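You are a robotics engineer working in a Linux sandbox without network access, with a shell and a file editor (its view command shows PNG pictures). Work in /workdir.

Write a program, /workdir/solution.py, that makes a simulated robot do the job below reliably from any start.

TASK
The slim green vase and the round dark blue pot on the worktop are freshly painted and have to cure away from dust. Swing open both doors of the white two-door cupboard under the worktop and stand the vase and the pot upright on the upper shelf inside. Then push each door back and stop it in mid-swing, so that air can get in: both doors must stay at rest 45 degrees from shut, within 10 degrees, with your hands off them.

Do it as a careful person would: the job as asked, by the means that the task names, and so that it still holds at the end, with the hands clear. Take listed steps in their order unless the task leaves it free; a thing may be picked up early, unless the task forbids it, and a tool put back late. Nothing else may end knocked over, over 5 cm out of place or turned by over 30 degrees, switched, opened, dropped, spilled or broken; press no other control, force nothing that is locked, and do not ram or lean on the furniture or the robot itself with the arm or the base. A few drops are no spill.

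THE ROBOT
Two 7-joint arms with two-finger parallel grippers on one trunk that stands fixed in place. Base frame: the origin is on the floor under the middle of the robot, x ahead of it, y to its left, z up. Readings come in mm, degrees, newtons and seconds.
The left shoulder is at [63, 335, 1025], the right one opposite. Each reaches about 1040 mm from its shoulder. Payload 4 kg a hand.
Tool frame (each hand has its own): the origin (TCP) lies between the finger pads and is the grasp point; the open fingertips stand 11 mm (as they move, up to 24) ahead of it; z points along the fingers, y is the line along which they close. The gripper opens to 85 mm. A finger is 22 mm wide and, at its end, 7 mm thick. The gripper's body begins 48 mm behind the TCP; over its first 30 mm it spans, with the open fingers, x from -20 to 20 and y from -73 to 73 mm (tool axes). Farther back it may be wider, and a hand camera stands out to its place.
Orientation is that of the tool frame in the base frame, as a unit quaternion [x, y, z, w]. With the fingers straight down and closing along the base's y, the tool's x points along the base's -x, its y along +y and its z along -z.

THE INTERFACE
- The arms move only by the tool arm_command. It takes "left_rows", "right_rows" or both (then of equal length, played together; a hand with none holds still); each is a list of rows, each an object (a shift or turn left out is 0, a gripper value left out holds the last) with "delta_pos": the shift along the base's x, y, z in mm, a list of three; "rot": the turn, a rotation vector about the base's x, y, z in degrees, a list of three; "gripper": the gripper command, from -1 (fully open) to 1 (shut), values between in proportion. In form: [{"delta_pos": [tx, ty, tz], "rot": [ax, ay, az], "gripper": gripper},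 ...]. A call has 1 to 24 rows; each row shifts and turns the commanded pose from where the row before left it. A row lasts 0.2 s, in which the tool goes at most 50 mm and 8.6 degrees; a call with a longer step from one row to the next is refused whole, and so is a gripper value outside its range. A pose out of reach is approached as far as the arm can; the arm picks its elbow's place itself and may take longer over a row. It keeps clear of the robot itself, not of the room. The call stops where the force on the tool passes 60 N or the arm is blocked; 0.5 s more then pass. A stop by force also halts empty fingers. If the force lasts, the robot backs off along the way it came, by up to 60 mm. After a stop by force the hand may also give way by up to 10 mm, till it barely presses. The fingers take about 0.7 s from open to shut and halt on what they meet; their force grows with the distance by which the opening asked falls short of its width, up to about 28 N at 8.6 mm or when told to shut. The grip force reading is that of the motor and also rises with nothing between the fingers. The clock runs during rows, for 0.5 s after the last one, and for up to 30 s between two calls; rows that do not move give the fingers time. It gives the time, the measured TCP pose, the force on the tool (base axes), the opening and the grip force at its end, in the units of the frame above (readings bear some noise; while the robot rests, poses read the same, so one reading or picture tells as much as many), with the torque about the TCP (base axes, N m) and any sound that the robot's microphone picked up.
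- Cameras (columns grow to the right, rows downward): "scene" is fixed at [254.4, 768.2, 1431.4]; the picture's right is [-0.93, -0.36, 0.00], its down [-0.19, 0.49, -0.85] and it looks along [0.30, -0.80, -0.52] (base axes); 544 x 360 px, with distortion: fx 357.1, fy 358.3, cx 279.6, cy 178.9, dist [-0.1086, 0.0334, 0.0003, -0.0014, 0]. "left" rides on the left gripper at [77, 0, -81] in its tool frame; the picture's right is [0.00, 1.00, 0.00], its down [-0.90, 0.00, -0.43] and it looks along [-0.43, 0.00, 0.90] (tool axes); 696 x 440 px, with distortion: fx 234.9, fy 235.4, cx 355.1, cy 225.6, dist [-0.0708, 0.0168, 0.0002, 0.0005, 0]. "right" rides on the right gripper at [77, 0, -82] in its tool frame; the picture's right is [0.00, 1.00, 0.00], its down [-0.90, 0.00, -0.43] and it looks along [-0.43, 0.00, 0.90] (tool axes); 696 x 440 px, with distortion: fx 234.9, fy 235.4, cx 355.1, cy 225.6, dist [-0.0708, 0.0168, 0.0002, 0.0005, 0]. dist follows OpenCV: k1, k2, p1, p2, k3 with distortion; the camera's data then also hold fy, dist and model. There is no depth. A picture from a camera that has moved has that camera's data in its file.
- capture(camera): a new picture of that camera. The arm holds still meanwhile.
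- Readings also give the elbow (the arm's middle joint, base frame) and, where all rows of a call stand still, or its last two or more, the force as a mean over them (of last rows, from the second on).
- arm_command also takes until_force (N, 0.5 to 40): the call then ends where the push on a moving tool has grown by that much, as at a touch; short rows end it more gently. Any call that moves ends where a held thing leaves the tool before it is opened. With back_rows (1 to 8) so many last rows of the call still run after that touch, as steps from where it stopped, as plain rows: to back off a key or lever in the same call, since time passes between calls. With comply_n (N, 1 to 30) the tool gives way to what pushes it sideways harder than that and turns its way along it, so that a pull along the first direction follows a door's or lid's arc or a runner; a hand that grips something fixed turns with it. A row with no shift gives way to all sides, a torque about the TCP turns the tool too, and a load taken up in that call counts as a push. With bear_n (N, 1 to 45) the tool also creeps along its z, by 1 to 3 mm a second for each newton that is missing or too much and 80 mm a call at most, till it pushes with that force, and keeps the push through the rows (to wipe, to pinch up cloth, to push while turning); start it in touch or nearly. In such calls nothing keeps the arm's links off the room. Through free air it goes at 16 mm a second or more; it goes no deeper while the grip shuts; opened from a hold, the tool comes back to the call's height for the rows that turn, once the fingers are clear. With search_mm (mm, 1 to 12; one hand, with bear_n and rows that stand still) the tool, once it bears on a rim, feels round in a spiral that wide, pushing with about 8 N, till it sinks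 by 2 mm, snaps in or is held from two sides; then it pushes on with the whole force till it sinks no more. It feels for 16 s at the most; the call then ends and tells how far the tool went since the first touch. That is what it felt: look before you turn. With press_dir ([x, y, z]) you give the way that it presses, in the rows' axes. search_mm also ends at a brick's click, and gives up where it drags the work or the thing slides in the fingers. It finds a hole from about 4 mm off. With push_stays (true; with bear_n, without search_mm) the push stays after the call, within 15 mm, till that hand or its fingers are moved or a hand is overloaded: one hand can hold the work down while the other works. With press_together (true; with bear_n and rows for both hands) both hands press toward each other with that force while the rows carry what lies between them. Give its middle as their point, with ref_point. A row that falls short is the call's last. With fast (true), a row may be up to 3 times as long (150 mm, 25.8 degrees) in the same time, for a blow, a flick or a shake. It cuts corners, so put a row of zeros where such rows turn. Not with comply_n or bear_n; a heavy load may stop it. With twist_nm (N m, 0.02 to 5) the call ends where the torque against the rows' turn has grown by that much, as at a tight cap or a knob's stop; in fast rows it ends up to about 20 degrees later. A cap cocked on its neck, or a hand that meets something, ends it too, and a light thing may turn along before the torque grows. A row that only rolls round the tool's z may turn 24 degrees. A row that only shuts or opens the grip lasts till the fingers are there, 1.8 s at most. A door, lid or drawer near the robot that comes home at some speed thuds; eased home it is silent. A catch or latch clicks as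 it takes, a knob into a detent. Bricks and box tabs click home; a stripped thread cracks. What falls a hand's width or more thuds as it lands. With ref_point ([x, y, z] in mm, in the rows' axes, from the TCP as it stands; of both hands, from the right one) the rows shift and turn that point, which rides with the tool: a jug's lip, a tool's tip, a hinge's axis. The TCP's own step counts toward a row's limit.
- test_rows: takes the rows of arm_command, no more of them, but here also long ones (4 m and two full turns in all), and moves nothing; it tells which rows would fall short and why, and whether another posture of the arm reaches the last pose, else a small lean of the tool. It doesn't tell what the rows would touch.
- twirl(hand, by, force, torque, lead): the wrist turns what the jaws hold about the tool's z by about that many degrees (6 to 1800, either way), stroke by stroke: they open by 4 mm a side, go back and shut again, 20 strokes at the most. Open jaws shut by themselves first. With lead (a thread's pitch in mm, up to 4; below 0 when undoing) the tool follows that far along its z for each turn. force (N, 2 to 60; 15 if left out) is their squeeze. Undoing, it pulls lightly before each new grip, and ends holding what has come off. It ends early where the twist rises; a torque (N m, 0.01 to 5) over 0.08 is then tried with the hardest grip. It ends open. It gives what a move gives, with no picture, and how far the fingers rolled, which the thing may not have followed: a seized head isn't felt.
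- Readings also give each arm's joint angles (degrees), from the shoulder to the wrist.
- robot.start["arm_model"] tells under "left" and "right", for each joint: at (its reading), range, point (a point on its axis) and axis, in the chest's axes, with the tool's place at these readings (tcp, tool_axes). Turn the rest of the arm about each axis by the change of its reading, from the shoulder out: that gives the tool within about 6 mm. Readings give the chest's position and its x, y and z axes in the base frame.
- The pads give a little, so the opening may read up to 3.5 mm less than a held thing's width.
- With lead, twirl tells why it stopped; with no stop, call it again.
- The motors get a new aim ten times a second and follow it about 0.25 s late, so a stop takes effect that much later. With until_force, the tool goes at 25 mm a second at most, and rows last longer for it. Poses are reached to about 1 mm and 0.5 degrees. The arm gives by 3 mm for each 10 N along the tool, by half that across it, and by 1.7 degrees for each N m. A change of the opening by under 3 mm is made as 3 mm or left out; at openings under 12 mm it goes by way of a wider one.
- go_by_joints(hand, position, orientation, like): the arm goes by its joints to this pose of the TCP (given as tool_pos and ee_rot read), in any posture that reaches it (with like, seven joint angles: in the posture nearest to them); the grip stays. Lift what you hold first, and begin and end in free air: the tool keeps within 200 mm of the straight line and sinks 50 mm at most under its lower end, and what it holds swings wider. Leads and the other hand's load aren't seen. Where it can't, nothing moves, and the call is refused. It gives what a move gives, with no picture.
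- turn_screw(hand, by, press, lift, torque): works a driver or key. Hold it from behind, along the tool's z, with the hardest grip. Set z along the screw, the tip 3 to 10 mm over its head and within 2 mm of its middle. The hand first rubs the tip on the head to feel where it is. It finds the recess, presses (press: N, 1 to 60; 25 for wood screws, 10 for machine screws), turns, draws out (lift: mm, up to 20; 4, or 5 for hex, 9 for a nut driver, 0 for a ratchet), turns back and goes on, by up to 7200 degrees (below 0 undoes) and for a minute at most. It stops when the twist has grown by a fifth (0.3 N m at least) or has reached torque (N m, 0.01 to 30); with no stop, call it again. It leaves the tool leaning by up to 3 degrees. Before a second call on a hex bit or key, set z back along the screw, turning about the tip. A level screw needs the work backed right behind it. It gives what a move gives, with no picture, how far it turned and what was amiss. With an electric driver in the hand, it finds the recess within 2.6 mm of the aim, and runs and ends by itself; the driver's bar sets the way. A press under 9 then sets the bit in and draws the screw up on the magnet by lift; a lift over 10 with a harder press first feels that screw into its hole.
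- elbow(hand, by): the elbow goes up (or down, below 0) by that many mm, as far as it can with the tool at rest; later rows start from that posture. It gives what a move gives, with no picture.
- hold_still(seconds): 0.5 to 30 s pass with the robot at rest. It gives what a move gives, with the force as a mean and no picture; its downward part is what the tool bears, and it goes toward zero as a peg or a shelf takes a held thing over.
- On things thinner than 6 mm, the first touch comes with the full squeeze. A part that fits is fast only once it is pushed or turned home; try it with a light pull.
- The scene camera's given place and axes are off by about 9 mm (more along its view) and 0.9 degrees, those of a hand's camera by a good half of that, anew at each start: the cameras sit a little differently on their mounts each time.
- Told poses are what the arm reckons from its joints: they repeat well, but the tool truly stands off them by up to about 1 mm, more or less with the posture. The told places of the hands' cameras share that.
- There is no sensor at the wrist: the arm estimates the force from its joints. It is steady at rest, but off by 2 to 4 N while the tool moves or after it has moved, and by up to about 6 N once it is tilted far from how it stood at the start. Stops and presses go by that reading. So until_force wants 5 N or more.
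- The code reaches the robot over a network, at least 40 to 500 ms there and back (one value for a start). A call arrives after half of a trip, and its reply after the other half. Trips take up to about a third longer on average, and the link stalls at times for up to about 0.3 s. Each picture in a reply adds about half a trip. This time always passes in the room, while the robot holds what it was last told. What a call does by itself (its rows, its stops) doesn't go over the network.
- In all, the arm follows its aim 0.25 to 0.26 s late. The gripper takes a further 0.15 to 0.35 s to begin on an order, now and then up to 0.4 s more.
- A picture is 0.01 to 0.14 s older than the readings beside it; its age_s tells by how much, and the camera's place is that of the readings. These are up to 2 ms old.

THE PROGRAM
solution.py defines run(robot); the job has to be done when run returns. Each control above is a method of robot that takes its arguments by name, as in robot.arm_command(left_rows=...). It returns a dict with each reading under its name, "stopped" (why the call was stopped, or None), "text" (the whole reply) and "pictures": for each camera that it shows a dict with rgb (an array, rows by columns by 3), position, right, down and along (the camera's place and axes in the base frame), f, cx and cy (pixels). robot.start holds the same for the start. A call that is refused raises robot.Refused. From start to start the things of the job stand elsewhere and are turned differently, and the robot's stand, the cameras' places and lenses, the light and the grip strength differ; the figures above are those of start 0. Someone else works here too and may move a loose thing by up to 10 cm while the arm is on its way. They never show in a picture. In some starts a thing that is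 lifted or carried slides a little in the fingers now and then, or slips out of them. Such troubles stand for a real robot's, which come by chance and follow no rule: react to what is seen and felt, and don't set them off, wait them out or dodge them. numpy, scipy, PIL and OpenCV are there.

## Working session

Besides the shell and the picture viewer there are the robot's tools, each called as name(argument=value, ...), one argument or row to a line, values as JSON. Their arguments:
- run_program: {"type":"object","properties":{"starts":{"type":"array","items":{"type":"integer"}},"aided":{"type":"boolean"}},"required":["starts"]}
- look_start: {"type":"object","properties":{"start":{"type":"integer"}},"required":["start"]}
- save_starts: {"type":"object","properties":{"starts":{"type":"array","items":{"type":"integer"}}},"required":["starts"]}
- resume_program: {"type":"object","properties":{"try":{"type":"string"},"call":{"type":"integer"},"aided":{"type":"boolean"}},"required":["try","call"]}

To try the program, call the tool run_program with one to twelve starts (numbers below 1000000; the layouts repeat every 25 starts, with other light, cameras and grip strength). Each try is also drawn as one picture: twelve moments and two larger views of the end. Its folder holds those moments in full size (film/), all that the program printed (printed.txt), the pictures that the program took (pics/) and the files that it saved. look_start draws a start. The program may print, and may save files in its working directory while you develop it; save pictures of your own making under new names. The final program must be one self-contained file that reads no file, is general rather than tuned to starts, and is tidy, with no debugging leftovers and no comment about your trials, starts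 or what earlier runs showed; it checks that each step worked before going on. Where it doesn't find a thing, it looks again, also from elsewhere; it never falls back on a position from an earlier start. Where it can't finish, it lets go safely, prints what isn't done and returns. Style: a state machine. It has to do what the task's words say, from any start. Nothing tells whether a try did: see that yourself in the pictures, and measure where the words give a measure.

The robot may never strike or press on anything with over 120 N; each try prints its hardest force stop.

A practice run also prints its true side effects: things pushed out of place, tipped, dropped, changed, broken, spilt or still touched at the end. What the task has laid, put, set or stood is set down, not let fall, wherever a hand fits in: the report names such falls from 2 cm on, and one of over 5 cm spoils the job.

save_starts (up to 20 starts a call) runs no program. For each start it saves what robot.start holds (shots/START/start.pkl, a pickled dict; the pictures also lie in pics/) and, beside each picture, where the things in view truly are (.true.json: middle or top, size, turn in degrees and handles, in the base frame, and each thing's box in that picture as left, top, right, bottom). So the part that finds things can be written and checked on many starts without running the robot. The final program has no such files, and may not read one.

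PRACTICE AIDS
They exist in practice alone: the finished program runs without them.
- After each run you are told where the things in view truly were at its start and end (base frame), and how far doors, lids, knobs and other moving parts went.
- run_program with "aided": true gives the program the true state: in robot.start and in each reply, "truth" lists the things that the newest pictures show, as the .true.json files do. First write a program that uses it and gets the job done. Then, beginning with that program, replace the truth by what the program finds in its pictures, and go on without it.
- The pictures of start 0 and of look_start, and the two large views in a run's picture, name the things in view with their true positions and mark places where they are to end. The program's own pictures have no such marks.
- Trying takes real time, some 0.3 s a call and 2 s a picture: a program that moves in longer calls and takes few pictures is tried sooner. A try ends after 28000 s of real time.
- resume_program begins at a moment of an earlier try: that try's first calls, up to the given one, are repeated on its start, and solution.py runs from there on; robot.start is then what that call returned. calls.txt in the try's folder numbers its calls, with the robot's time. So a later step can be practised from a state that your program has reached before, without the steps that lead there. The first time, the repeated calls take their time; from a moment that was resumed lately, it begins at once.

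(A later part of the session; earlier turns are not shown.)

```bash
cd /workdir && cat src/40_vision.py src/41_doors.py src/42_things.py
```

```text
# ---------------------------------------------------------------- pictures

class Picture:
    """A camera's picture, with the parts that the robot itself hides left blank."""

    def __init__(self, data, camera, body):
        self.camera = camera
        self.mount = body.mounts[camera]      # the camera's shift and turn from its told place
        self.position = np.array(data["position"], float)
        self.axes = np.array([data["right"], data["down"], data["along"]], float)
        self.focal = np.array([data["f"], data.get("fy", data["f"])])
        self.centre = np.array([data["cx"], data["cy"]])
        self.lens = list(data.get("dist", [0] * 5))
        self.rgb = np.asarray(data["rgb"], np.float32)[..., :3]
        self.hidden = self.robot_mask(body)
        self.light = self.blanked(np.log(self.rgb.mean(2) + 8))
        self.red = self.blanked(np.log(self.rgb[..., 0] + 8))

    def blanked(self, layer):
        layer = layer.astype(np.float32)
        layer[self.hidden] = np.nan
        return layer

    def project(self, points, mount=None):
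        """Pixels of points in the base frame; NaN for those behind the camera."""
        mount = self.mount if mount is None else mount
        turn = Rotation.from_rotvec(mount[3:], degrees=True).as_matrix()
        local = ((points - self.position) @ self.axes.T - mount[:3]) @ turn
        depth = np.where(local[..., 2] > 5, local[..., 2], np.nan)
        x, y = local[..., 0] / depth, local[..., 1] / depth
        k1, k2, p1, p2, k3 = self.lens
        r2 = np.minimum(x * x + y * y, 5)
        scale = 1 + r2 * (k1 + r2 * (k2 + r2 * k3))
        return columns(x * scale + 2 * p1 * x * y + p2 * (r2 + 2 * x * x),
                       y * scale + 2 * p2 * x * y + p1 * (r2 + 2 * y * y)) * self.focal + self.centre

    @staticmethod
    def sample(layer, pixels):
        """A layer's values at pixels; NaN outside the picture."""
        flat = np.nan_to_num(pixels, nan=-9).reshape(-1, 2)
        values = map_coordinates(layer, flat[:, ::-1].T, order=1, cval=np.nan)
        return values.reshape(pixels.shape[:-1])

    def at(self, layer, points):
        return self.sample(layer, self.project(points))

    def robot_mask(self, body):
        mask = np.zeros(self.rgb.shape[:2], np.uint8)

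        def cover(points):
            pixels = self.project(points)
            pixels = pixels[np.isfinite(pixels[:, 0])].clip(-2000, 2000)
            if len(pixels) > 2:
                cv2.fillConvexPoly(mask, cv2.convexHull(pixels.astype(np.int32)), 1)

        spokes = np.array([d for d in np.ndindex(3, 3, 3) if d != (1, 1, 1)]) - 1.0
        spokes /= np.linalg.norm(spokes, axis=1, keepdims=True)
        for hand, arm in body.arms.items():
            if hand == self.camera:
                for block in finger_blocks(body.width(hand)):
                    cover(body.tcp(hand) + block @ body.axes(hand).T)
                continue
            for centres, radii in arm.body(body.room.postures[hand][None], body.width(hand)).values():
                for centre, radius in zip(centres[0], radii):
                    cover(centre + (radius + 12) * spokes)
        return mask > 0


def finger_blocks(opening):
    """Convex blocks, in the tool's frame, that cover the gripper as its own camera sees it."""
    half, tip = opening / 2, 24 - 13 * (opening / FULL_OPENING) ** 2
    finger = [(half - 3, tip + 2), (half + 10, tip + 2), (half - 3, tip - 42), (half + 18, tip - 42)]
    link = [(half - 3, tip - 42), (half + 27, tip - 48), (8, -66), (half / 2 + 50, -78), (8, -95)]
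    blocks = [np.array([(x, side * y, z) for y, z in outline for x in (-depth, depth)])
              for side in (-1, 1) for outline, depth in ((finger, 13), (link, 18))]
    return blocks + [np.array([(x, y, z) for x in (-22, 22) for y in (-40, 40) for z in (-60, -95)])]


def total(values, axis):
    return np.nansum(values, axis)


def mean_seen(values, axis, least=1):
    """The mean of the values that are not NaN; NaN where there are too few."""
    count = np.isfinite(values).sum(axis)
    return np.where(count >= least, np.nansum(values, axis) / np.maximum(count, 1), np.nan)


def rise(profile, gap):
    """How much a profile climbs across each place of its last axis."""
    padded = np.pad(profile, [(0, 0)] * (profile.ndim - 1) + [(gap, gap)], constant_values=np.nan)
    return padded[..., 2 * gap:] - padded[..., :-2 * gap]


def groove(profile, gap):
    """How far each place of a profile's last axis lies under both of its sides."""
    padded = np.pad(profile, [(0, 0)] * (profile.ndim - 1) + [(gap, gap)], constant_values=np.nan)
    return np.minimum(padded[..., 2 * gap:], padded[..., :-2 * gap]) - profile


# ---------------------------------------------------------------- finding the cupboard

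@dataclass
class Edge:
    """A straight edge of the furniture, in the cupboard's frame."""
    name: str
    start: tuple
    end: tuple
    bright_side: tuple = None     # a direction from the edge to its brighter side; None for a dark gap
    face: tuple = (0, 0, 1)       # it is seen only from this side

    def pieces(self, length=90, samples=14):
        start, end = np.array(self.start, float), np.array(self.end, float)
        count = round(np.linalg.norm(end - start) / length)
        return np.linspace(start, end, count * samples).reshape(count, samples, 3)


FRONT = (-1, 0, 0)
EDGES = (Edge("front", (TOP_FRONT, -440, TOP_Z), (TOP_FRONT, 820, TOP_Z), (1, 0, 0)),
         Edge("end", (-15, -TOP_END, TOP_Z), (520, -TOP_END, TOP_Z), (0, 1, 0)),
         Edge("joint", (-15, TOP_END, TOP_Z), (520, TOP_END, TOP_Z)),
         Edge("seam", (0, 0, 170), (0, 0, 800), face=FRONT),
         Edge("hinge", (0, TOP_END, 170), (0, TOP_END, 800), face=FRONT))


def cupboard_guesses(pictures, count=4):
    """Rough places of the cupboard: lines where a worktop may begin, and the seam's place along each."""
    yaws, depths, along = np.arange(-66, 66.1, 1.5), np.arange(330, 1030, 6.0), np.arange(-900, 901, 40.0)
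    grid = turned(columns(depths[None, None], along[None, :, None]), yaws[:, None, None])
    votes = 0
    for picture in pictures:
        smooth = picture.blanked(cv2.GaussianBlur(np.log(picture.rgb[..., 2] + 8), (0, 0), 1.2))
        steps = rise(picture.at(smooth, columns(grid[..., 0], grid[..., 1], TOP_Z)), 2)
        votes = votes + maximum_filter1d(total(steps.clip(-0.15, 0.3), 1), 5 if picture.camera in HANDS else 9)
    guesses = []
    for _ in range(count):
        i, j = np.unravel_index(gaussian_filter1d(votes, 1).argmax(), votes.shape)
        votes[max(i - 2, 0):i + 3, max(j - 6, 0):j + 7] = 0
        line = Cupboard(*(depths[j] - TOP_FRONT) * heading(yaws[i]), yaws[i])
        guesses.append(Cupboard(*line.to_base([0, seam_along(pictures, line), 0])[:2], line.yaw))
    return guesses


def seam_along(pictures, line):
    """Where the edges that cross a line of furniture fit those of the cupboard best."""
    step = 2.0
    v = np.arange(-1500, 1501, step)
    votes = np.zeros(len(v))
    for picture in pictures:
        for edge in EDGES[1:]:
            points = edge.pieces(200, 24)[:, :, None] + columns(0, v, 0)
            profile = mean_seen(picture.at(picture.light, line.to_base(points)), 1, least=10)
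            found = groove(profile, 4) / 0.12 if edge.bright_side is None else rise(profile, 5) / 0.4
            found = maximum_filter1d(np.nan_to_num(found).clip(0, 1), 15 if picture.camera in HANDS else 25)
            votes += found.sum(0)
    votes[np.abs(v) > 1000] = 0
    return v[gaussian_filter1d(votes, 4).argmax()]


def edge_points(picture, cupboard, reach):
    """Pieces of the furniture's edges that show within reach pixels of where they should.

    Gives (edge's name, the piece's middle in the cupboard's frame, the pixel found, the normal)
    for each, and the number of pieces that were in view."""
    across = np.arange(-reach - 3, reach + 3.1, 0.5)
    eye = cupboard.from_base(picture.position)
    found, in_view = [], 0
    for edge in EDGES:
        if (eye - edge.start) @ edge.face < 60:
            continue
        for piece in edge.pieces():
            pixels = picture.project(cupboard.to_base(piece))
            middle = picture.project(cupboard.to_base(piece.mean(0)))
            run = pixels[-1] - pixels[0]
            if not np.linalg.norm(run) > 7:
                continue
            normal = np.array([-run[1], run[0]]) / np.linalg.norm(run)
            profile = mean_seen(picture.sample(picture.light, pixels[:, None] + across[:, None] * normal), 0, least=12)
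            if np.isnan(profile[6:-6]).any():
                continue
            in_view += 1
            if edge.bright_side is None:
                response = groove(profile, 6) / 0.05
            else:
                aside = picture.project(cupboard.to_base(piece.mean(0) + edge.bright_side)) - middle
                response = np.sign(aside @ normal) * rise(profile, 3) / 0.12
            response = gaussian_filter1d(np.nan_to_num(response), 1)
            peak = 6 + response[6:-6].argmax()
            low, top, high = response[peak - 1:peak + 2]
            if top > max(1, low, high):
                offset = across[peak] + 0.25 * (high - low) / (2 * top - low - high)
                found.append((edge.name, piece.mean(0), middle + offset * normal, normal))
    return found, in_view


def fit_cupboard(pictures, guess, reaches=(12, 6, 3)):
    """Fits the cupboard's place and the cameras' mounts to the edges. Gives both and the edges that agree."""
    cameras = sorted({picture.camera for picture in pictures})
    spread = np.concatenate([[3.5, 3.5, 6, 0.4, 0.4, 0.4] if camera in HANDS else [7, 7, 12, 0.7, 0.7, 0.7]
                             for camera in cameras])
    mounts = [next(p.mount for p in pictures if p.camera == camera) for camera in cameras]
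    before = np.concatenate(mounts)
    state = np.concatenate([[guess.x, guess.y, guess.yaw], before])

    def assign(values):
        for mount, value in zip(mounts, values.reshape(-1, 6)):
            mount[:] = value

    def misses(state):
        assign(state[3:])
        return np.concatenate([((picture.project(Cupboard(*state[:3]).to_base(points)) - pixels) * normals).sum(1)
                               for picture, points, pixels, normals in marks] + [np.zeros(0)])

    for reach in reaches:
        assign(state[3:])
        seen = [(picture, *edge_points(picture, Cupboard(*state[:3]), reach)) for picture in pictures]
        marks = [(picture, *map(np.array, list(zip(*found))[1:])) for picture, found, _ in seen if found]
        soft = reach / 6

        def residuals(state):
            off = np.nan_to_num(misses(state), nan=99) / soft
            return np.concatenate([np.sign(off) * np.sqrt(np.log1p(off ** 2)) * soft / 0.6, state[3:] / spread])

        state = least_squares(residuals, state, x_scale=np.concatenate([[4, 4, 0.4], spread]), max_nfev=25).x
    names = [mark[0] for _, found, _ in seen for mark in found]
    agreeing = [name for name, miss in zip(names, misses(state)) if abs(miss) < 1.2]
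    assign(before)
    return Cupboard(*state[:3]), dict(zip(cameras, state[3:].reshape(-1, 6))), agreeing, sum(n for *_, n in seen)


def door_angle(picture, cupboard, door):
    """A door's angle by its top edge, which shows as a bright stripe from above; None if it does not show."""
    angles = np.arange(8, 112, 0.25)[:, None]
    along = np.linspace(120, DOOR_WIDTH - 10, 24)
    outer, near, far, inner = (picture.at(picture.light, cupboard.door_point(door, angles, along, inward, DOOR_TOP))
                               for inward in (-8, 5, DOOR_THICK - 5, DOOR_THICK + 8))
    contrast = np.minimum(near - outer, far - inner).clip(-0.3, 0.3) / 0.3
    contrast[cupboard.from_base(cupboard.door_point(door, angles, along, DOOR_THICK, 0))[..., 0] > TOP_FRONT - 15] = np.nan
    score = gaussian_filter1d(np.nan_to_num(mean_seen(contrast, 1, least=7)), 1.5)
    door_angle.score = score
    return angles[score.argmax(), 0] if score.max() > 0.45 else None


# ---------------------------------------------------------------- finding the vase and the pot

@dataclass
class Sighting:
    foot: np.ndarray
    lean: np.ndarray      # its turn from upright about the base's x and y
    support: float        # the share of its outline in view that shows as an edge


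def grid(us, vs, z):
    return columns(us[:, None], vs, z).reshape(-1, 3)


def balanced(picture, ground):
    """The picture's log colours, relative to those of a grey or white surface with the given points."""
    colours = np.log(cv2.GaussianBlur(picture.rgb, (0, 0), 1.2) + 5)
    pixels = picture.project(ground)
    values = np.array([picture.sample(picture.blanked(colours[..., c]), pixels) for c in range(3)])
    values = values[:, np.isfinite(values[0])]
    if values.shape[1] < 20:
        values = colours[~picture.hidden].T
    return colours - np.median(values[:, values.sum(0) >= np.median(values.sum(0))], axis=1)


def paint(picture, kind, ground):
    """How much each pixel looks like the thing's paint, from 0 to 1."""
    red, green, blue = np.moveaxis(balanced(picture, ground), -1, 0)
    if kind is TUB:
        light = np.log(picture.rgb.mean(2) + 8)
        grain = median_filter(np.abs(cv2.GaussianBlur(light, (0, 0), 0.7) - cv2.GaussianBlur(light, (0, 0), 1.6)), 5)
        speckle = np.nan_to_num(mean_seen(picture.at(picture.blanked(grain), ground).clip(0, 0.03), 0), nan=0.01)
        pale = ((red + 0.45) / 0.2).clip(0, 1) * ((0.3 - red + blue) / 0.1).clip(0, 1)
        return picture.blanked(pale * ((0.8 - grain / speckle) / 0.4).clip(0, 1))
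    dark = ((-red - 0.5) / 0.4).clip(0, 1)
    greenish = ((green - (red + blue) / 2 - 0.06) / 0.1).clip(0, 1)
    bluish = ((blue - red - 0.02) / 0.1).clip(0, 1)
    return picture.blanked(dark * (greenish if kind is VASE else bluish * (1 - greenish)))


def match(picture, layer, kind, feet):
    """How well the paint fills the thing's outline, and ends at it, at each place; NaN where out of view."""
    sight = feet - picture.position
    ahead = sight * [1, 1, 0] / np.linalg.norm(sight[:, :2], axis=1, keepdims=True)
    aside, up = np.cross(ahead, [0, 0, 1]), np.array([0, 0, 1.0])
    heights = kind.height * np.linspace(0.12, 0.92, 5)
    radii = np.interp(heights, kind.levels, kind.radii)
    inner = [z * up + share * r * aside for z, r in zip(heights, radii) for share in (-0.65, 0, 0.65)]
    inner += [kind.height * up + 0.6 * kind.radii[-1] * ahead, 8 * up - 0.7 * kind.radii[0] * ahead]
    outer = [z * up + side * (kind.radius + 14) * aside for z in heights[::2] for side in (-1, 1)]
    outer += [(kind.height + 12) * up + (kind.radii[-1] + 12) * ahead, -(kind.radius + 25) * ahead] * 2
    inside, outside = (picture.at(layer, feet + np.array(points)) for points in (inner, outer))
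    return mean_seen(inside, 0, least=8) - np.nan_to_num(mean_seen(outside, 0))


def surface(kind):
    """Points on a thing's surface, from its foot."""
    heights = np.union1d(kind.levels, np.linspace(0, kind.height, 13))
    rings = np.interp(heights, kind.levels, kind.radii)[:, None, None] * heading(np.arange(0, 360, 5))
    return columns(rings[..., 0], rings[..., 1], heights[:, None]).reshape(-1, 3)


def posed(points, state):
    """A thing's points where its foot is at state[:3] and it leans by state[3:]."""
    return Rotation.from_rotvec([*state[3:], 0], degrees=True).apply(points) + state[:3]


def outline_points(picture, kind, state, reach):
    """Where a thing's outline meets a brighter background within reach pixels of where it should.

    Gives its points, their pixels and normals, and the number of points that were in view."""
    points = surface(kind)
    pixels = picture.project(posed(points, state))
    ahead = np.isfinite(pixels[:, 0])
    points, pixels = points[ahead], pixels[ahead]
    if len(points) < 3:
        return points[:0], pixels[:0], pixels[:0], 0
    hull = cv2.convexHull(pixels.astype(np.float32), returnPoints=False)[:, 0]
    points, pixels = points[hull], pixels[hull]
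    steps = np.roll(pixels, -1, 0) - pixels
    steps /= np.linalg.norm(steps, axis=1, keepdims=True) + 1e-9
    runs = steps + np.roll(steps, 1, 0)
    runs /= np.linalg.norm(runs, axis=1, keepdims=True) + 1e-9
    normals = runs[:, ::-1] * [1, -1]
    normals *= np.sign(((pixels - pixels.mean(0)) * normals).sum(1))[:, None]
    across = np.arange(-reach - 2, reach + 2.1, 0.5)
    strips = (pixels[:, None, None] + np.array([-1.5, 0, 1.5])[:, None, None] * runs[:, None, None]
              + across[:, None] * normals[:, None, None])
    profiles = picture.sample(picture.red, strips).mean(1)
    in_view = np.isfinite(profiles[:, len(across) // 2 - 4:len(across) // 2 + 5]).all(1)
    response = gaussian_filter1d(np.nan_to_num(rise(profiles, 4)), 1)[:, 4:-4]
    peaks = (response * (1 - 0.4 * (across[4:-4] / reach) ** 2)).argmax(1)
    good = in_view & (response[np.arange(len(peaks)), peaks] > 0.16)
    found = pixels + across[4 + peaks, None] * normals
    return points[good], found[good], normals[good], in_view.sum()


def fit_thing(pictures, kind, foot, freedom=(25, 25, 0, 0, 0)):
    """Fits a thing's outline to the pictures; freedom says how far its foot and lean may stray."""
    first, freedom = np.array([*foot, 0, 0], float), np.array(freedom, float)
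    state = first.copy()
    middle = np.array(foot) + [0, 0, kind.height / 2]
    scales = [picture.focal[0] / np.linalg.norm(middle - picture.position) for picture in pictures]

    def misses(state):
        return np.concatenate([((picture.project(posed(points, state)) - pixels) * normals).sum(1) / max(scale, 0.8)
                               for picture, scale, (points, pixels, normals, _) in zip(pictures, scales, marks)])

    for reach in (16, 10, 6, 4):
        marks = [outline_points(picture, kind, state, max(3, round(reach * scale)))
                 for picture, scale in zip(pictures, scales)]

        def residuals(change):
            off = np.nan_to_num(misses(first + change * freedom), nan=99) / (reach / 4)
            return np.concatenate([np.sign(off) * np.sqrt(np.log1p(off ** 2)), change])

        state = first + freedom * least_squares(residuals, (state - first) / np.maximum(freedom, 1e-9), max_nfev=20).x
    in_view = sum(count for *_, count in marks)
    return Sighting(state[:3], state[3:], (np.abs(misses(state)) < 2.5).sum() / max(in_view, 20))


def find_thing(pictures, kind, places, ground):
    """The sighting of a thing that stands upright at one of the places, or None."""
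    scores = np.array([match(picture, paint(picture, kind, ground), kind, places) for picture in pictures])
    votes = total(scores - 0.15, 0)
    best = votes.argmax()
    showing = [picture for picture, score in zip(pictures, scores[:, best]) if score > 0.3]
    if not showing:
        return None
    sighting = fit_thing(showing, kind, places[best])
    sighting.scores = scores[:, best]; sighting.coarse = places[best]
    return sighting
```

```bash
cd /workdir && cat dev/build.py dev/wrap.py dev/fake.py dev/fakeall.sh dev/data.py dev/t_thing.py dev/t_hand.py dev/t_tub.py dev/t_v.py; ls runs
```

```text
import sys,glob,py_compile
s=''.join(open(f).read() for f in sorted(glob.glob('/workdir/src/*.py')))
if 'dev' in sys.argv: s+=open('/workdir/dev/wrap.py').read()
open('/workdir/solution.py','w').write(s); compile(s,'solution.py','exec')


# ================= dev wrapper
import pickle as _pk, time as _time, os as _os
np.set_printoptions(precision=1, suppress=True, linewidth=220)
_run = run
import builtins as _bi
_log = None if _os.environ.get('FAKE') else open('log.txt', 'w')
def print(*a, **k):
    if _log is None: return _bi.print(*a, **k)
    _bi.print(*a, file=_log, flush=True)
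    t = ' '.join(map(str, a))
    if not t.startswith(('  ', 'PLAN', 'ROUTE', 'cpu', 'STATE', 'SEE')): _bi.print(t[:200])
class _Robot:
    def __init__(s, r):
        s.r = r; s.start = r.start; s.Refused = r.Refused; s.truth = {}; s.n = 0; s.shots = []; s.last = r.start; s.state = ''
        s.eat(r.start)
        for cam, p in r.start.get('pictures', {}).items(): s.keep(cam, p)
    def eat(s, rep):
        for t in rep.get('truth', []) or []: s.truth[t['name']] = t
    def keep(s, cam, p):
        if 'rgb' in p:
            s.shots.append(dict(n=s.n, cam=cam, pic=dict(p), truth=dict(s.truth), state=s.state, readings={k: v for k, v in s.last.items() if k not in ('pictures', 'text', 'truth', 'arm_model')}))
    def __getattr__(s, name):
        def call(**kw):
            try:
                rep = getattr(s.r, name)(**kw)
            except s.Refused as e:
                print('  REFUSED', name, e); raise
            s.n += 1; s.eat(rep)
            if name == 'capture':
                s.keep(kw['camera'], rep['pictures'][kw['camera']])
                seen = {t['name']: t for t in rep.get('truth', []) or []}
                print(f"  {s.n} pic#{len(s.shots)-1} {kw['camera']}", *[f"{n.split()[0 if 'door' in n else -1]}:{t['now'] if 'door' in n else (t['centre'], t['tilt'])}" for n, t in seen.items() if any(w in n for w in ('door', 'vase', 'pot'))])
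            elif name != 'test_rows':
                s.last = rep
                h = kw.get('hand') or ('left' if 'left_rows' in kw else 'right')
                extra = f"dq {np.abs(np.array(rep[h+'_joint angles'])-kw['like']).max():.0f}" if 'like' in kw else ''
                snd = [l for l in rep.get('text', '').split('\n') if any(w in l for w in ('sound', 'heard', 'short', 'microphone'))]
                print(f"  {s.n} t{rep['time']:.0f} {name[:5]} {h[0]} {np.array(rep[h+'_tool_pos'])} F{np.array(rep[h+'_contact_force'])} w{rep[h+'_gripper_width']} q{np.round(rep[h+'_joint angles']).astype(int)} {extra}", ('STOP ' + rep['stopped'][:110]) if rep['stopped'] else '', *snd)
            return rep
        return call
    def true_cupboard(s):
        L = np.array(s.truth['left paint cupboard door']['pivot'][:2]); R = np.array(s.truth['right paint cupboard door']['pivot'][:2])
        return Cupboard(*(L + R) / 2, np.degrees(np.arctan2(-(L - R)[0], (L - R)[1])))
    def true_thing(s, kind):
        t = next(t for n, t in s.truth.items() if n.endswith(kind.name))
        return np.array(t['centre']) - [0, 0, kind.height / 2]
def _explain(self, p, options):
    room = self.room; arm = room.arms[p.hand]
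    for hand, way, bounds in options:
        if hand != p.hand or list(bounds) != list(p.choice): continue
        legs, _ = way(**{k: np.array([v]) for k, v in p.choice.items()})
        if all(np.allclose(l.poses[0], p.legs[l.name]) for l in legs): break
    q = p.posture[None]; worst = []
    for leg in legs:
        for k in range(leg.poses.shape[1]):
            q1, ok = arm.inverse(leg.poses[:, k], q, 3); dq = np.abs(q1 - q).max(); q = q1
            c = [((30 - dq) / 14, 'jump'), (arm.slack(q)[0] / 16, 'limit'), (room.margin(p.hand, q, leg, k)[0] + .011, 'self')]
            for part, (cs, rs) in arm.body(q, leg.opening, leg.load).items():
                for solid, d in room.distances(p.hand, cs, leg, k):
                    if part not in (("upper",) if solid == "own base" else leg.touch.get(solid, ())):
                        c.append(((d - rs).min() / room.WANTED[part], f'{part}{(d-rs).argmin()}/{solid}'))
            m = min(c); worst.append((round(float(m[0]), 2), f'{leg.name}{k}:{m[1]}'))
    return ' '.join(f'{b}={a}' for a, b in sorted(worst)[:3] if a < .9)
_best = Planner.best
def _b(self, what, options, **kw):
    t = _time.process_time(); p = _best(self, what, options, **kw)
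    print(f"PLAN {what} {p.hand} margin {p.margin:.2f} merit {p.merit:.2f} {_time.process_time()-t:.1f}s", {k: round(v, 1 if abs(v) < 2 else None) for k, v in ((k, float(v)) for k, v in p.choice.items())}, np.round(p.posture).astype(int), _explain(self, p, options))
    return p
Planner.best = _b
_route = Planner.route
def _r(self, hand, goal, leg, **kw):
    t = _time.process_time(); r = _route(self, hand, goal, leg, **kw)
    if len(r) > 1: print(f"ROUTE {hand} {len(r)} {_time.process_time()-t:.1f}s")
    return r
Planner.route = _r
def run(robot):
    r = _Robot(robot); t = _time.process_time()
    try:
        _run(r)
    finally:
        print('cpu', round(_time.process_time() - t))
        if r.shots and not _os.environ.get('FAKE'):
            for sh in r.shots: sh['pic']['rgb'] = cv2.imencode('.png', sh['pic']['rgb'])[1]
            _pk.dump(dict(shots=r.shots, arm_model=robot.start['arm_model']), open('shots.pkl', 'wb'))
"kinematic stand-in for the robot"
import sys,os,pickle,json,runpy,io,contextlib,traceback,copy
os.environ['FAKE']='1'
os.environ['OMP_NUM_THREADS']=os.environ['OPENBLAS_NUM_THREADS']='1'
import numpy as np
from scipy.spatial.transform import Rotation as Rot
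sys.path.insert(0,'/workdir/dev')
import kin
class Refused(Exception): pass
class Fake:
    Refused=Refused
    def __init__(s,n):
        s.start=pickle.load(open(f'/workdir/shots/{n}/start.pkl','rb'))
        s.T={}
        for c in ['scene','left','right']:
            for t in json.load(open(f'/workdir/shots/{n}/pics/000_{c}.true.json'))['things']: s.T[t['name']]=t
        s.arm={h:kin.Arm(s.start,h) for h in('left','right')};s.q={h:np.array(s.start[h+'_joint angles']) for h in s.arm};s.w={h:85. for h in s.arm};s.t=0;s.held={}
        s.start['truth']=list(s.T.values())
    def rep(s):
        r=dict(stopped=None,time=s.t,text='')
        for h,a in s.arm.items():
            p,R,_,_=a.fk(s.q[h]);r[h+'_tool_pos']=p.round(1).tolist();r[h+'_ee_rot']=Rot.from_matrix(R).as_quat().tolist();r[h+'_joint angles']=s.q[h].tolist();r[h+'_gripper_width']=s.w[h];r[h+'_contact_force']=[0,0,0]
            if h in s.held:
                n,off=s.held[h];s.T[n]=dict(s.T[n],centre=(p+R@off).round().tolist())
        r['truth']=list(s.T.values());return r
    def capture(s,camera): return dict(s.rep(),pictures={camera:{}})
    def hold_still(s,seconds): return s.rep()
    def go_by_joints(s,hand,position,orientation,like):
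        q=s.arm[hand].ik(np.array(position),Rot.from_quat(orientation).as_matrix(),np.array(like)+np.random.normal(size=7)*2)
        if q is None: raise Refused('ik')
        s.t+=1+np.abs(q-s.q[hand]).max()/20;s.q[hand]=q;return s.rep()
    def arm_command(s,left_rows=None,right_rows=None,until_force=None,**kw):
        h='left' if left_rows else 'right';a=s.arm[h];p,R,_,_=a.fk(s.q[h]);s.t+=.7;stop=None
        for r in left_rows or right_rows:
            assert np.linalg.norm(r.get('delta_pos',0))<=50 and np.linalg.norm(r.get('rot',0))<=8.6
            p=p+r.get('delta_pos',0);R=Rot.from_rotvec(r.get('rot',[0,0,0]),degrees=True).as_matrix()@R;s.t+=.2
            q=a.ik(p,R,s.q[h])
            if q is None: print('FELL SHORT');break
            s.q[h]=q
            if until_force and h in s.held:
                s.rep();t=s.T[s.held[h][0]]
                if t['centre'][2]-t['size'][2]/2<501: stop='touch';break
            if 'gripper' in r:
                s.w[h]=round(42.5*(1-r['gripper']),1);s.held.pop(h,None)
                if r['gripper']>.99:
                    s.w[h]=11.
                    for n,w in(('poured vase',41.),('marbled pot',9.)):
                        d=np.array(s.T[n]['centre'])-p
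                        if np.linalg.norm(d)<85: s.held[h]=(n,R.T@d);s.w[h]=w
        return dict(s.rep(),stopped=stop)
if __name__=='__main__':
    G=runpy.run_path('/workdir/solution.py')
    for n in sys.argv[1:]:
        with open(f'/tmp/fake_{n}.txt','w') as f, contextlib.redirect_stdout(f):
            try: G['run'](Fake(int(n)))
            except Exception: traceback.print_exc(file=f)
echo "$@" | tr ' ' '\n' | xargs -P2 -n1 python3 /workdir/dev/fake.py
for n in "$@"; do echo "== $n $(grep '^cpu' /tmp/fake_$n.txt)"; grep -E 'margin 0\.[0-7]|Error|Setback|FELL|REFUSED' /tmp/fake_$n.txt | sed -E "s/\{.*\} //"; done
import pickle, glob, json, numpy as np, cv2
np.set_printoptions(precision=1,suppress=True,linewidth=220)
def run(path):
    d=pickle.load(open(path+'/shots.pkl','rb'))
    for s in d['shots']: s['pic']['rgb']=cv2.imdecode(s['pic']['rgb'],1)
    return d['shots']
def start(n):
    s=pickle.load(open(f'/workdir/shots/{n}/start.pkl','rb'))
    truth={}
    for f in glob.glob(f'/workdir/shots/{n}/pics/*.true.json'):
        j=json.load(open(f))
        for t in (j if isinstance(j,list) else j['things']): truth.setdefault(t['name'],t)
    return s,truth
def cup(truth):
    L=np.array(truth['left paint cupboard door']['pivot'][:2]); R=np.array(truth['right paint cupboard door']['pivot'][:2])
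    return (*(L+R)/2, np.degrees(np.arctan2(-(L-R)[0],(L-R)[1])))
def mont(ims,cols,out,scale=1):
    ims=[cv2.resize(i,None,fx=scale,fy=scale,interpolation=cv2.INTER_AREA if scale<1 else cv2.INTER_CUBIC) if scale!=1 else i for i in ims]
    ims=[np.dstack([i]*3) if i.ndim==2 else i for i in ims]
    h=max(i.shape[0] for i in ims);w=max(i.shape[1] for i in ims)
    M=np.zeros((h*((len(ims)+cols-1)//cols),w*cols,3),np.uint8)
    for k,i in enumerate(ims): M[k//cols*h:k//cols*h+i.shape[0],k%cols*w:k%cols*w+i.shape[1]]=i
    cv2.imwrite(out,M[...,::-1])
import types,os
def load_src():
    g={}
    import sys
    m=types.ModuleType('sol'); sys.modules['sol']=m
    exec(compile(''.join(open(f).read() for f in sorted(glob.glob('/workdir/src/*.py'))),'sol','exec'),m.__dict__)
    return m
S=load_src()
class FakeRobot:
    def __init__(s,start): s.start=start
class Run:
        s.name=path.split('/')[-1]
        if os.path.exists(path+'/shots.pkl'):
            d=pickle.load(open(path+'/shots.pkl','rb')); s.shots=d['shots']
            st=dict(s.shots[0]['readings'],arm_model=d['arm_model'])
        else:
            st,truth=start(int(s.name)); s.shots=[dict(cam=c,pic=p,readings=st,truth=truth) for c,p in st['pictures'].items()]
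        s.body=S.Body(FakeRobot(st)); s.body.mounts={c:np.zeros(6) for c in ('left','right','scene')}
        try: s.cup=S.Cupboard(*cup(s.shots[min(5,len(s.shots)-1)]['truth']))
        except KeyError: s.cup=None
    def pic(s,i):
        sh=s.shots[i]; p=dict(sh['pic'])
        if p['rgb'].ndim<3: p['rgb']=cv2.imdecode(p['rgb'],1)
        s.body.note(sh['readings'])
        return S.Picture(p,sh['cam'],s.body)
    def foot(s,i,kind):
        t=next(t for n,t in s.shots[i]['truth'].items() if n.endswith(kind.name)); return np.array(t['centre'])-[0,0,kind.height/2]
def runs(pat='01[012]'): return [Run(p) for p in sorted(glob.glob(f'/workdir/runs/{pat}_start*'))]
def fitted(pat='01[012]'):
    F=pickle.load(open('/workdir/dev/fits.pkl','rb')); out=[]
    for p in sorted(glob.glob(f'/workdir/runs/{pat}_start*')):
        if p.split('/')[-1] not in F: continue
        r=Run(p); c,m=F[r.name]; r.est=S.Cupboard(*c)
        for k in m: r.body.mounts[k][:]=m[k]
        yield r
import data,numpy as np,time,sys
S=data.S
def show(s,f): return 'NONE' if s is None else f"{(s.foot-f)[:2]} s{s.support:.2f} m{np.nanmax(s.scores):.2f}"
for r in data.fitted():
    W=r.est.to_base(S.grid(np.arange(-10,540,8.),np.arange(-440,900,8.),870)); G=W[::7]
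    P=[r.pic(i) for i in (3,4,5)]; t=time.time()
    out=[show(S.find_thing(P,k,W,G),r.foot(5,k)) for k in (S.VASE,S.POT)]
    t=time.time()-t
    if len(r.shots)>30:
        for k,ii in ((S.VASE,(17,18,19)),(S.POT,(27,28,29))):
            out+=[show(S.find_thing([r.pic(i)],k,W,G),r.foot(i,k)) for i in ii]
    print(r.name[9:],f'{t:.1f}',*out,sep='|')
import data,numpy as np,time,sys
S=data.S
def e(s,f): return f"{(s.foot-f).round().astype(int)}"
for r in data.fitted():
    if len(r.shots)<30: continue
    out=[]
    for k,g in ((S.VASE,19),(S.POT,29)):
        name=[n for n in r.shots[g]['truth'] if n.endswith(k.name)][0]
        f=r.foot(g,k); p=r.pic(g); off=r.body.axes(p.camera).T@(f-r.body.tcp(p.camera))
        s=S.fit_thing([p],k,f+[3,-3,0]); o=f"{e(s,f)[:-3]}] s{s.support:.1f}"
        for j in (1,3):
            p=r.pic(g+j); exp=r.body.tcp(p.camera)+r.body.axes(p.camera)@off
            s=S.fit_thing([p],k,exp,(12,12,12,6,6)); top=S.posed(np.array([0,0,k.height/2]),np.r_[s.foot,s.lean])
            t=r.shots[g+j]['truth'][name]
            o+=f" {(top-t['centre']).round().astype(int)} l{np.linalg.norm(s.lean):.0f}/{t['tilt']} s{s.support:.1f}"
        f=r.foot(g+6,k); p=r.pic(g+6); G=r.est.to_base(S.grid(np.arange(50,400,20.),np.arange(-400,400,20.),500))
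        s=S.find_thing([p],k,f+S.grid(np.arange(-63,64,6.),np.arange(-63,64,6.),0),G)
        o+=' sh '+('NONE' if s is None else f"{e(s,f)[:-3]}] s{s.support:.1f} m{s.scores[0]:.1f}")
        out.append(o)
    print(r.name[9:],*out,sep=' || ')
import data,numpy as np,time,sys
S=data.S
for r in data.fitted():
    W=r.est.to_base(S.grid(np.arange(30,330,8.),np.arange(-440,440,8.),870)); G=r.est.to_base(S.grid(np.arange(0,540,24.),np.arange(-440,440,24.),870))
    tt=[s['truth']['rinse tub']['centre'] for s in r.shots if 'rinse tub' in s['truth']]
    out=[]
    for idx in ((3,4,5),(5,),(17,),(27,)):
        if max(idx)>=len(r.shots): continue
        P=[r.pic(i) for i in idx]
        sc=np.array([S.match(p,S.paint(p,S.TUB,G),S.TUB,W) for p in P]); v=np.nansum(sc-.15,0); b=v.argmax()
        far=np.linalg.norm(W-W[b],axis=1)>70
        out.append(f"{(W[b]-tt[0])[:2].astype(int) if tt else r.est.from_base(W[b])[:2].astype(int)} {(sc[:,b]*100).round()} /{v[far].max()*100:.0f}")
    print(r.name[9:],bool(tt),*out,sep='|')
import data,numpy as np,cv2
S=data.S; ims=[]
def draw(p,k,state,im,col):
    pts,px,n,_=S.outline_points(p,k,state,4)
    pr=p.project(S.posed(S.surface(k),state)); pr=pr[np.isfinite(pr[:,0])]
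    cv2.polylines(im,[cv2.convexHull(pr.astype(np.int32))],True,col,1)
for r in data.fitted():
    if r.name[9:] not in ('23','6','45'): continue
    for i,k in ((25,S.VASE),(35,S.POT),(29,S.POT)):
        p=r.pic(i); im=(np.clip(p.rgb/255,0,1)**0.55*255).astype(np.uint8)
        draw(p,k,np.r_[r.foot(i,k),0,0],im,(255,0,0)); ims.append(im)
data.mont(ims,3,'/tmp/m.png',0.8)
002_start1
004_start4
005_start4
006_start4
007_start4
008_start4
009_start4
010_start0
010_start23
010_start8
011_start1
011_start10
011_start11
011_start12
011_start13
011_start14
011_start2
011_start3
011_start5
011_start6
011_start7
011_start9
012_start29
012_start37
012_start38
012_start40
012_start41
012_start42
012_start43
012_start44
012_start45
012_start46
012_start47
012_start49
013_start43
013_start49
```

```bash
cd /workdir && ls runs/012_start45 && head -c 6000 runs/012_start45/log.txt; ls runs/012_start45/*.png
```

```text
calls.txt
film
film.png
log.txt
pics
printed.txt
shots.pkl
solution.py
PLAN a view left margin 1.00 merit 0.94 0.4s {'yaw': -42, 'dip': 58, 'reach': 559} [ 60 -15  62 101 -24  53  55] 
  1 t3 go_by l [ 469.   291.3 1111.6] F[0.  0.7 0.3] w85.1 q[  57   14   73   88  -21   82 -118] dq 2 
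  2 t6 go_by l [ 481.9  283.8 1125.9] F[1.4 1.2 0.7] w85.1 q[ 56   7  68  91 -22  75 -75] dq 4 
  3 t10 go_by l [ 491.3  274.8 1146.7] F[0.5 0.5 2.2] w85.1 q[ 59   0  68  95 -23  68 -31] dq 1 
  4 t13 go_by l [ 498.4  267.6 1172. ] F[1.4 1.4 1.2] w85.1 q[ 58  -6  64  98 -25  61  13] dq 2 
  5 t16 go_by l [ 501.1  261.7 1202.2] F[-0.6  1.1  2.6] w85.1 q[ 60 -14  62 101 -25  54  56] dq 1 
  6 pic#3 left left:0.0 right:0.0 vase:([764.0, 22.0, 945.0], 0) pot:([800.0, 178.0, 920.0], 0)
  7 t19 go_by l [ 440.4  466.  1124.7] F[ 1.2 -0.4  1. ] w85.1 q[ 18 -10  45 106 -12  55  33] dq 0 
  8 t22 go_by l [ 283.3  612.4 1056.5] F[ 1.4 -0.9  1.2] w85.1 q[-22  -5  30 112   1  57  10] dq 2 
  9 t24 go_by l [  77.   648.9 1005.5] F[ 0.  -0.1 -0.5] w85.1 q[-45  -2  32 117  14  58 -12] dq 21 
ROUTE left 2 0.3s
  10 t26 go_by l [  97.1  699.9 1022.4] F[ 0.3 -0.7 -0.5] w85.1 q[-64  -1  15 116   9  49 -20] dq 1 
  11 t28 go_by l [  76.8  648.8 1005.1] F[ 0.1  0.6 -1.1] w85.1 q[-62  -1  15 117  12  58 -11] dq 4 
PLAN a view right margin 1.00 merit 0.96 0.3s {'yaw': 36, 'dip': 64, 'reach': 560} [  4  -2  -5  88 -21  58  33] 
  12 t31 go_by r [ 410.   -98.5 1185.2] F[-0.4 -0.1 -1.2] w85.1 q[ 24   6  -5  76  -6  86 106] dq 1 
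  13 t34 go_by r [ 463.4 -116.7 1202. ] F[ 1.  -1.3 -1.4] w85.1 q[ 19   2   1  83 -14  72  69] dq 6 
  14 t36 go_by r [ 516.5 -160.  1231.9] F[-0.9  0.4 -1.5] w85.1 q[ 14  -2   4  89 -20  57  32] dq 10 
  15 pic#4 right left:0.0 right:0.0 vase:([764.0, 22.0, 945.0], 0) pot:([800.0, 178.0, 920.0], 0)
  16 t39 go_by r [ 402.4 -552.  1088.6] F[1.1 1.1 0.2] w85.1 q[-10   1  26 101  -4  62  23] dq 17 
  17 t43 go_by r [  47.1 -645.  1006.8] F[ 0.8 -0.6 -0.8] w85.1 q[-66   4  14 111  13  67  13] dq 0 
  18 pic#5 scene left:0.0 right:0.0 vase:([764.0, 22.0, 945.0], 0) pot:([800.0, 178.0, 920.0], 0)
PLAN handle left margin 1.00 merit 0.76 1.7s {'slant': -41, 'pitch': 22, 'twist': -0.6} [  0  70   3 129  41 -85  10] 
  19 t47 go_by l [262.6 741.3 918.5] F[-0.1 -0.7  1.1] w85.1 q[-47  17  12 120  20  23  -7] dq 1 
  20 t50 go_by l [487.1 653.8 826.9] F[ 1.7 -0.9  0.4] w85.1 q[-31  35   9 123  27 -13  -1] dq 0 
  21 t53 go_by l [609.3 410.3 762.3] F[0.4 0.  0.5] w85.1 q[-17  52   5 126  33 -49   6] dq 1 
  22 t55 go_by l [569.5 155.1 758.2] F[0.4 1.5 1.9] w85.1 q[ -2  70   1 129  41 -83  12] dq 2 
  23 pic#6 left left:0.0 right:0.0 vase:([764.0, 22.0, 945.0], 0) pot:([800.0, 178.0, 920.0], 0)
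  24 t57 arm_c l [569.2 155.1 758.1] F[0.3 1.5 1.9] w44.0 q[ -2  70   1 129  41 -83  12]  
  25 t60 arm_c l [656.3  77.9 711.7] F[1.2 2.5 2.9] w44.0 q[  6  75  -3 109  33 -70   5]  
  26 pic#7 left left:0.0 right:0.0 vase:([764.0, 22.0, 945.0], 0) pot:([800.0, 178.0, 920.0], 0)
  27 t62 arm_c l [655.   77.  711.3] F[-1.7 -0.8  3.5] w11.5 q[  6  75  -4 109  33 -70   4]  
  28 t66 arm_c l [450.8 159.7 711.5] F[-5.7 -1.7  1.5] w11.5 q[ -8  76  13 119  83 -82  14]  
  29 t68 arm_c l [450.4 160.1 711.5] F[-1.3  1.7  1.5] w44.0 q[ -8  76  13 119  83 -82  14]  
  30 t70 arm_c l [435.1 226.8 753.4] F[-1.1  2.4  1. ] w44.0 q[-15  70  19 122  94 -86  14]  
  31 pic#8 left left:31.9 right:0.0 vase:([764.0, 22.0, 945.0], 0) pot:([800.0, 178.0, 920.0], 0)
PLAN push left margin 1.00 merit 0.86 2.1s {'along_first': 367, 'along_last': 372, 'pitch_first': 97, 'pitch_last': 97} [ -3  34 -30  87  10  64 -86] 
  32 t74 arm_c l [435.3 226.6 753.1] F[-0.7  2.   1.5] w85.1 q[-15  70  19 122  94 -86  14]  
ROUTE left 2 0.2s
  33 t77 go_by l [543.5 377.5 706.9] F[0.6 0.2 1.9] w85.1 q[-19  56  12 118  76 -46 -12] dq 2 
  34 t80 go_by l [559.2 549.  774. ] F[2.1 0.2 1. ] w85.1 q[-22  42   6 115  56  -8 -37] dq 3 
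  35 t83 go_by l [458.6 616.6 876.7] F[-0.1 -1.3  0.4] w85.1 q[-24  28  -1 112  42  30 -68] dq 2 
  36 t85 go_by l [510.6 161.6 927.8] F[ 1.   0.3 -0.2] w85.1 q[ -4  35 -32  87  12  64 -87] dq 2 
  37 pic#9 left left:31.9 right:0.0 vase:([764.0, 22.0, 945.0], 0) pot:([800.0, 178.0, 920.0], 0)
  38 t88 arm_c l [510.6 161.8 817.7] F[0.7 1.6 0.1] w85.1 q[ -2  44 -28  95  16  48 -89]  
  39 t90 arm_c l [510.7 162.  818.1] F[0.8 1.7 0.1] w27.4 q[ -2  44 -28  95  16  48 -89]  
  40 t95 arm_c l [327.9 507.9 818.4] F[-0.6 -0.5 -1.4] w27.4 q[-62  36 -44 122  40  45  -3]  
  41 t97 arm_c l [327.8 507.8 818.6] F[-0.2 -0.3 -1.5] w85.1 q[-62  36 -44 122  40  45  -3]  
  42 t99 arm_c l [327.2 508.4 927.3] F[0.2 0.2 0.1] w85.1 q[-72  24 -56 113  26  62   9]  
  43 pic#10 left left:96.8 right:0.0 vase:([764.0, 22.0, 945.0], 0) pot:([800.0, 178.0, 920.0], 0)
  44 t101 go_by l [209.2 571.3 976.1] F[ 0.7  0.1 -0.4] w85.1 q[-68   9 -28 115  20  68  15] dq 2 
  45 t103 go_by l [ 102.7  565.  1033.8] F[ 1.   0.  -0.6] w85.1 q[-66  -7  -4 117  15  74  19] dq 1 
PLAN handle right margin 1.00 merit 0.77 2.1s {'slant': 40, 'pitch': 22, 'twist': -0.3} [  2  71  -8 129  29 -81  17] 
  46 t108 go_by r [ 258.2 -732.5  896.1] F[-0.1  1.2 -2.4] w85.1 q[-50  21   8 115  17  30  14] dq 1 
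  47 t111 go_by r [ 498.  -620.1  796. ] F[ 0.2  0.  -1.4] w85.1 q[-32  38   3 120  23  -7  14] dq 1 
  48 t114 go_by r [ 616.4 -355.2  743. ] F[-0.8 -1.1 -2. ] w85.1 q[-15  54  -3 124  25 -44  16] dq 0 
  49 t117 go_by r [567.6 -95.5 758.1] F[-1.4 -1.7 -3.5] w85.1 q[  1  71  -9 129  29 -80  18] dq 1 
  50 pic#11 right left:96.8 right:0.0 vase:([764.0, 22.0, 945.0], 0) pot:([800.0, 178.0, 920.0], 0)
  51 t119 arm_c r [567.8 -95.9 757.9] F[-1.2 -1.7 -3.6] w44.4 q[  1  71  -9 129  30 -80  18]  
  52 t121 arm_c r [656.7 -20.7 711.5] F[-1.5 -3.1 -4.5] w44.4 q[  8  75 -13 107  23 -65  13]  
  53 pic#12 right left:96.8 right:0.0 vase:([764.0, 22.0, 945.0], 0) pot:([800.0, 178.0, 920.0], 0)
  54 t123 arm_c r [655.  -19.1 711.6] F[-3.4 -0.8 -4.4] w11.5 q[  8  75 -13 107  24 -64  12]  
  55 t127 arm_c r [ 450.3 -101.6  711.8] F[-3.6  1.  -3.1] w11.5 q[ -6  76   3 122  74 -75runs/012_start45/film.png
```

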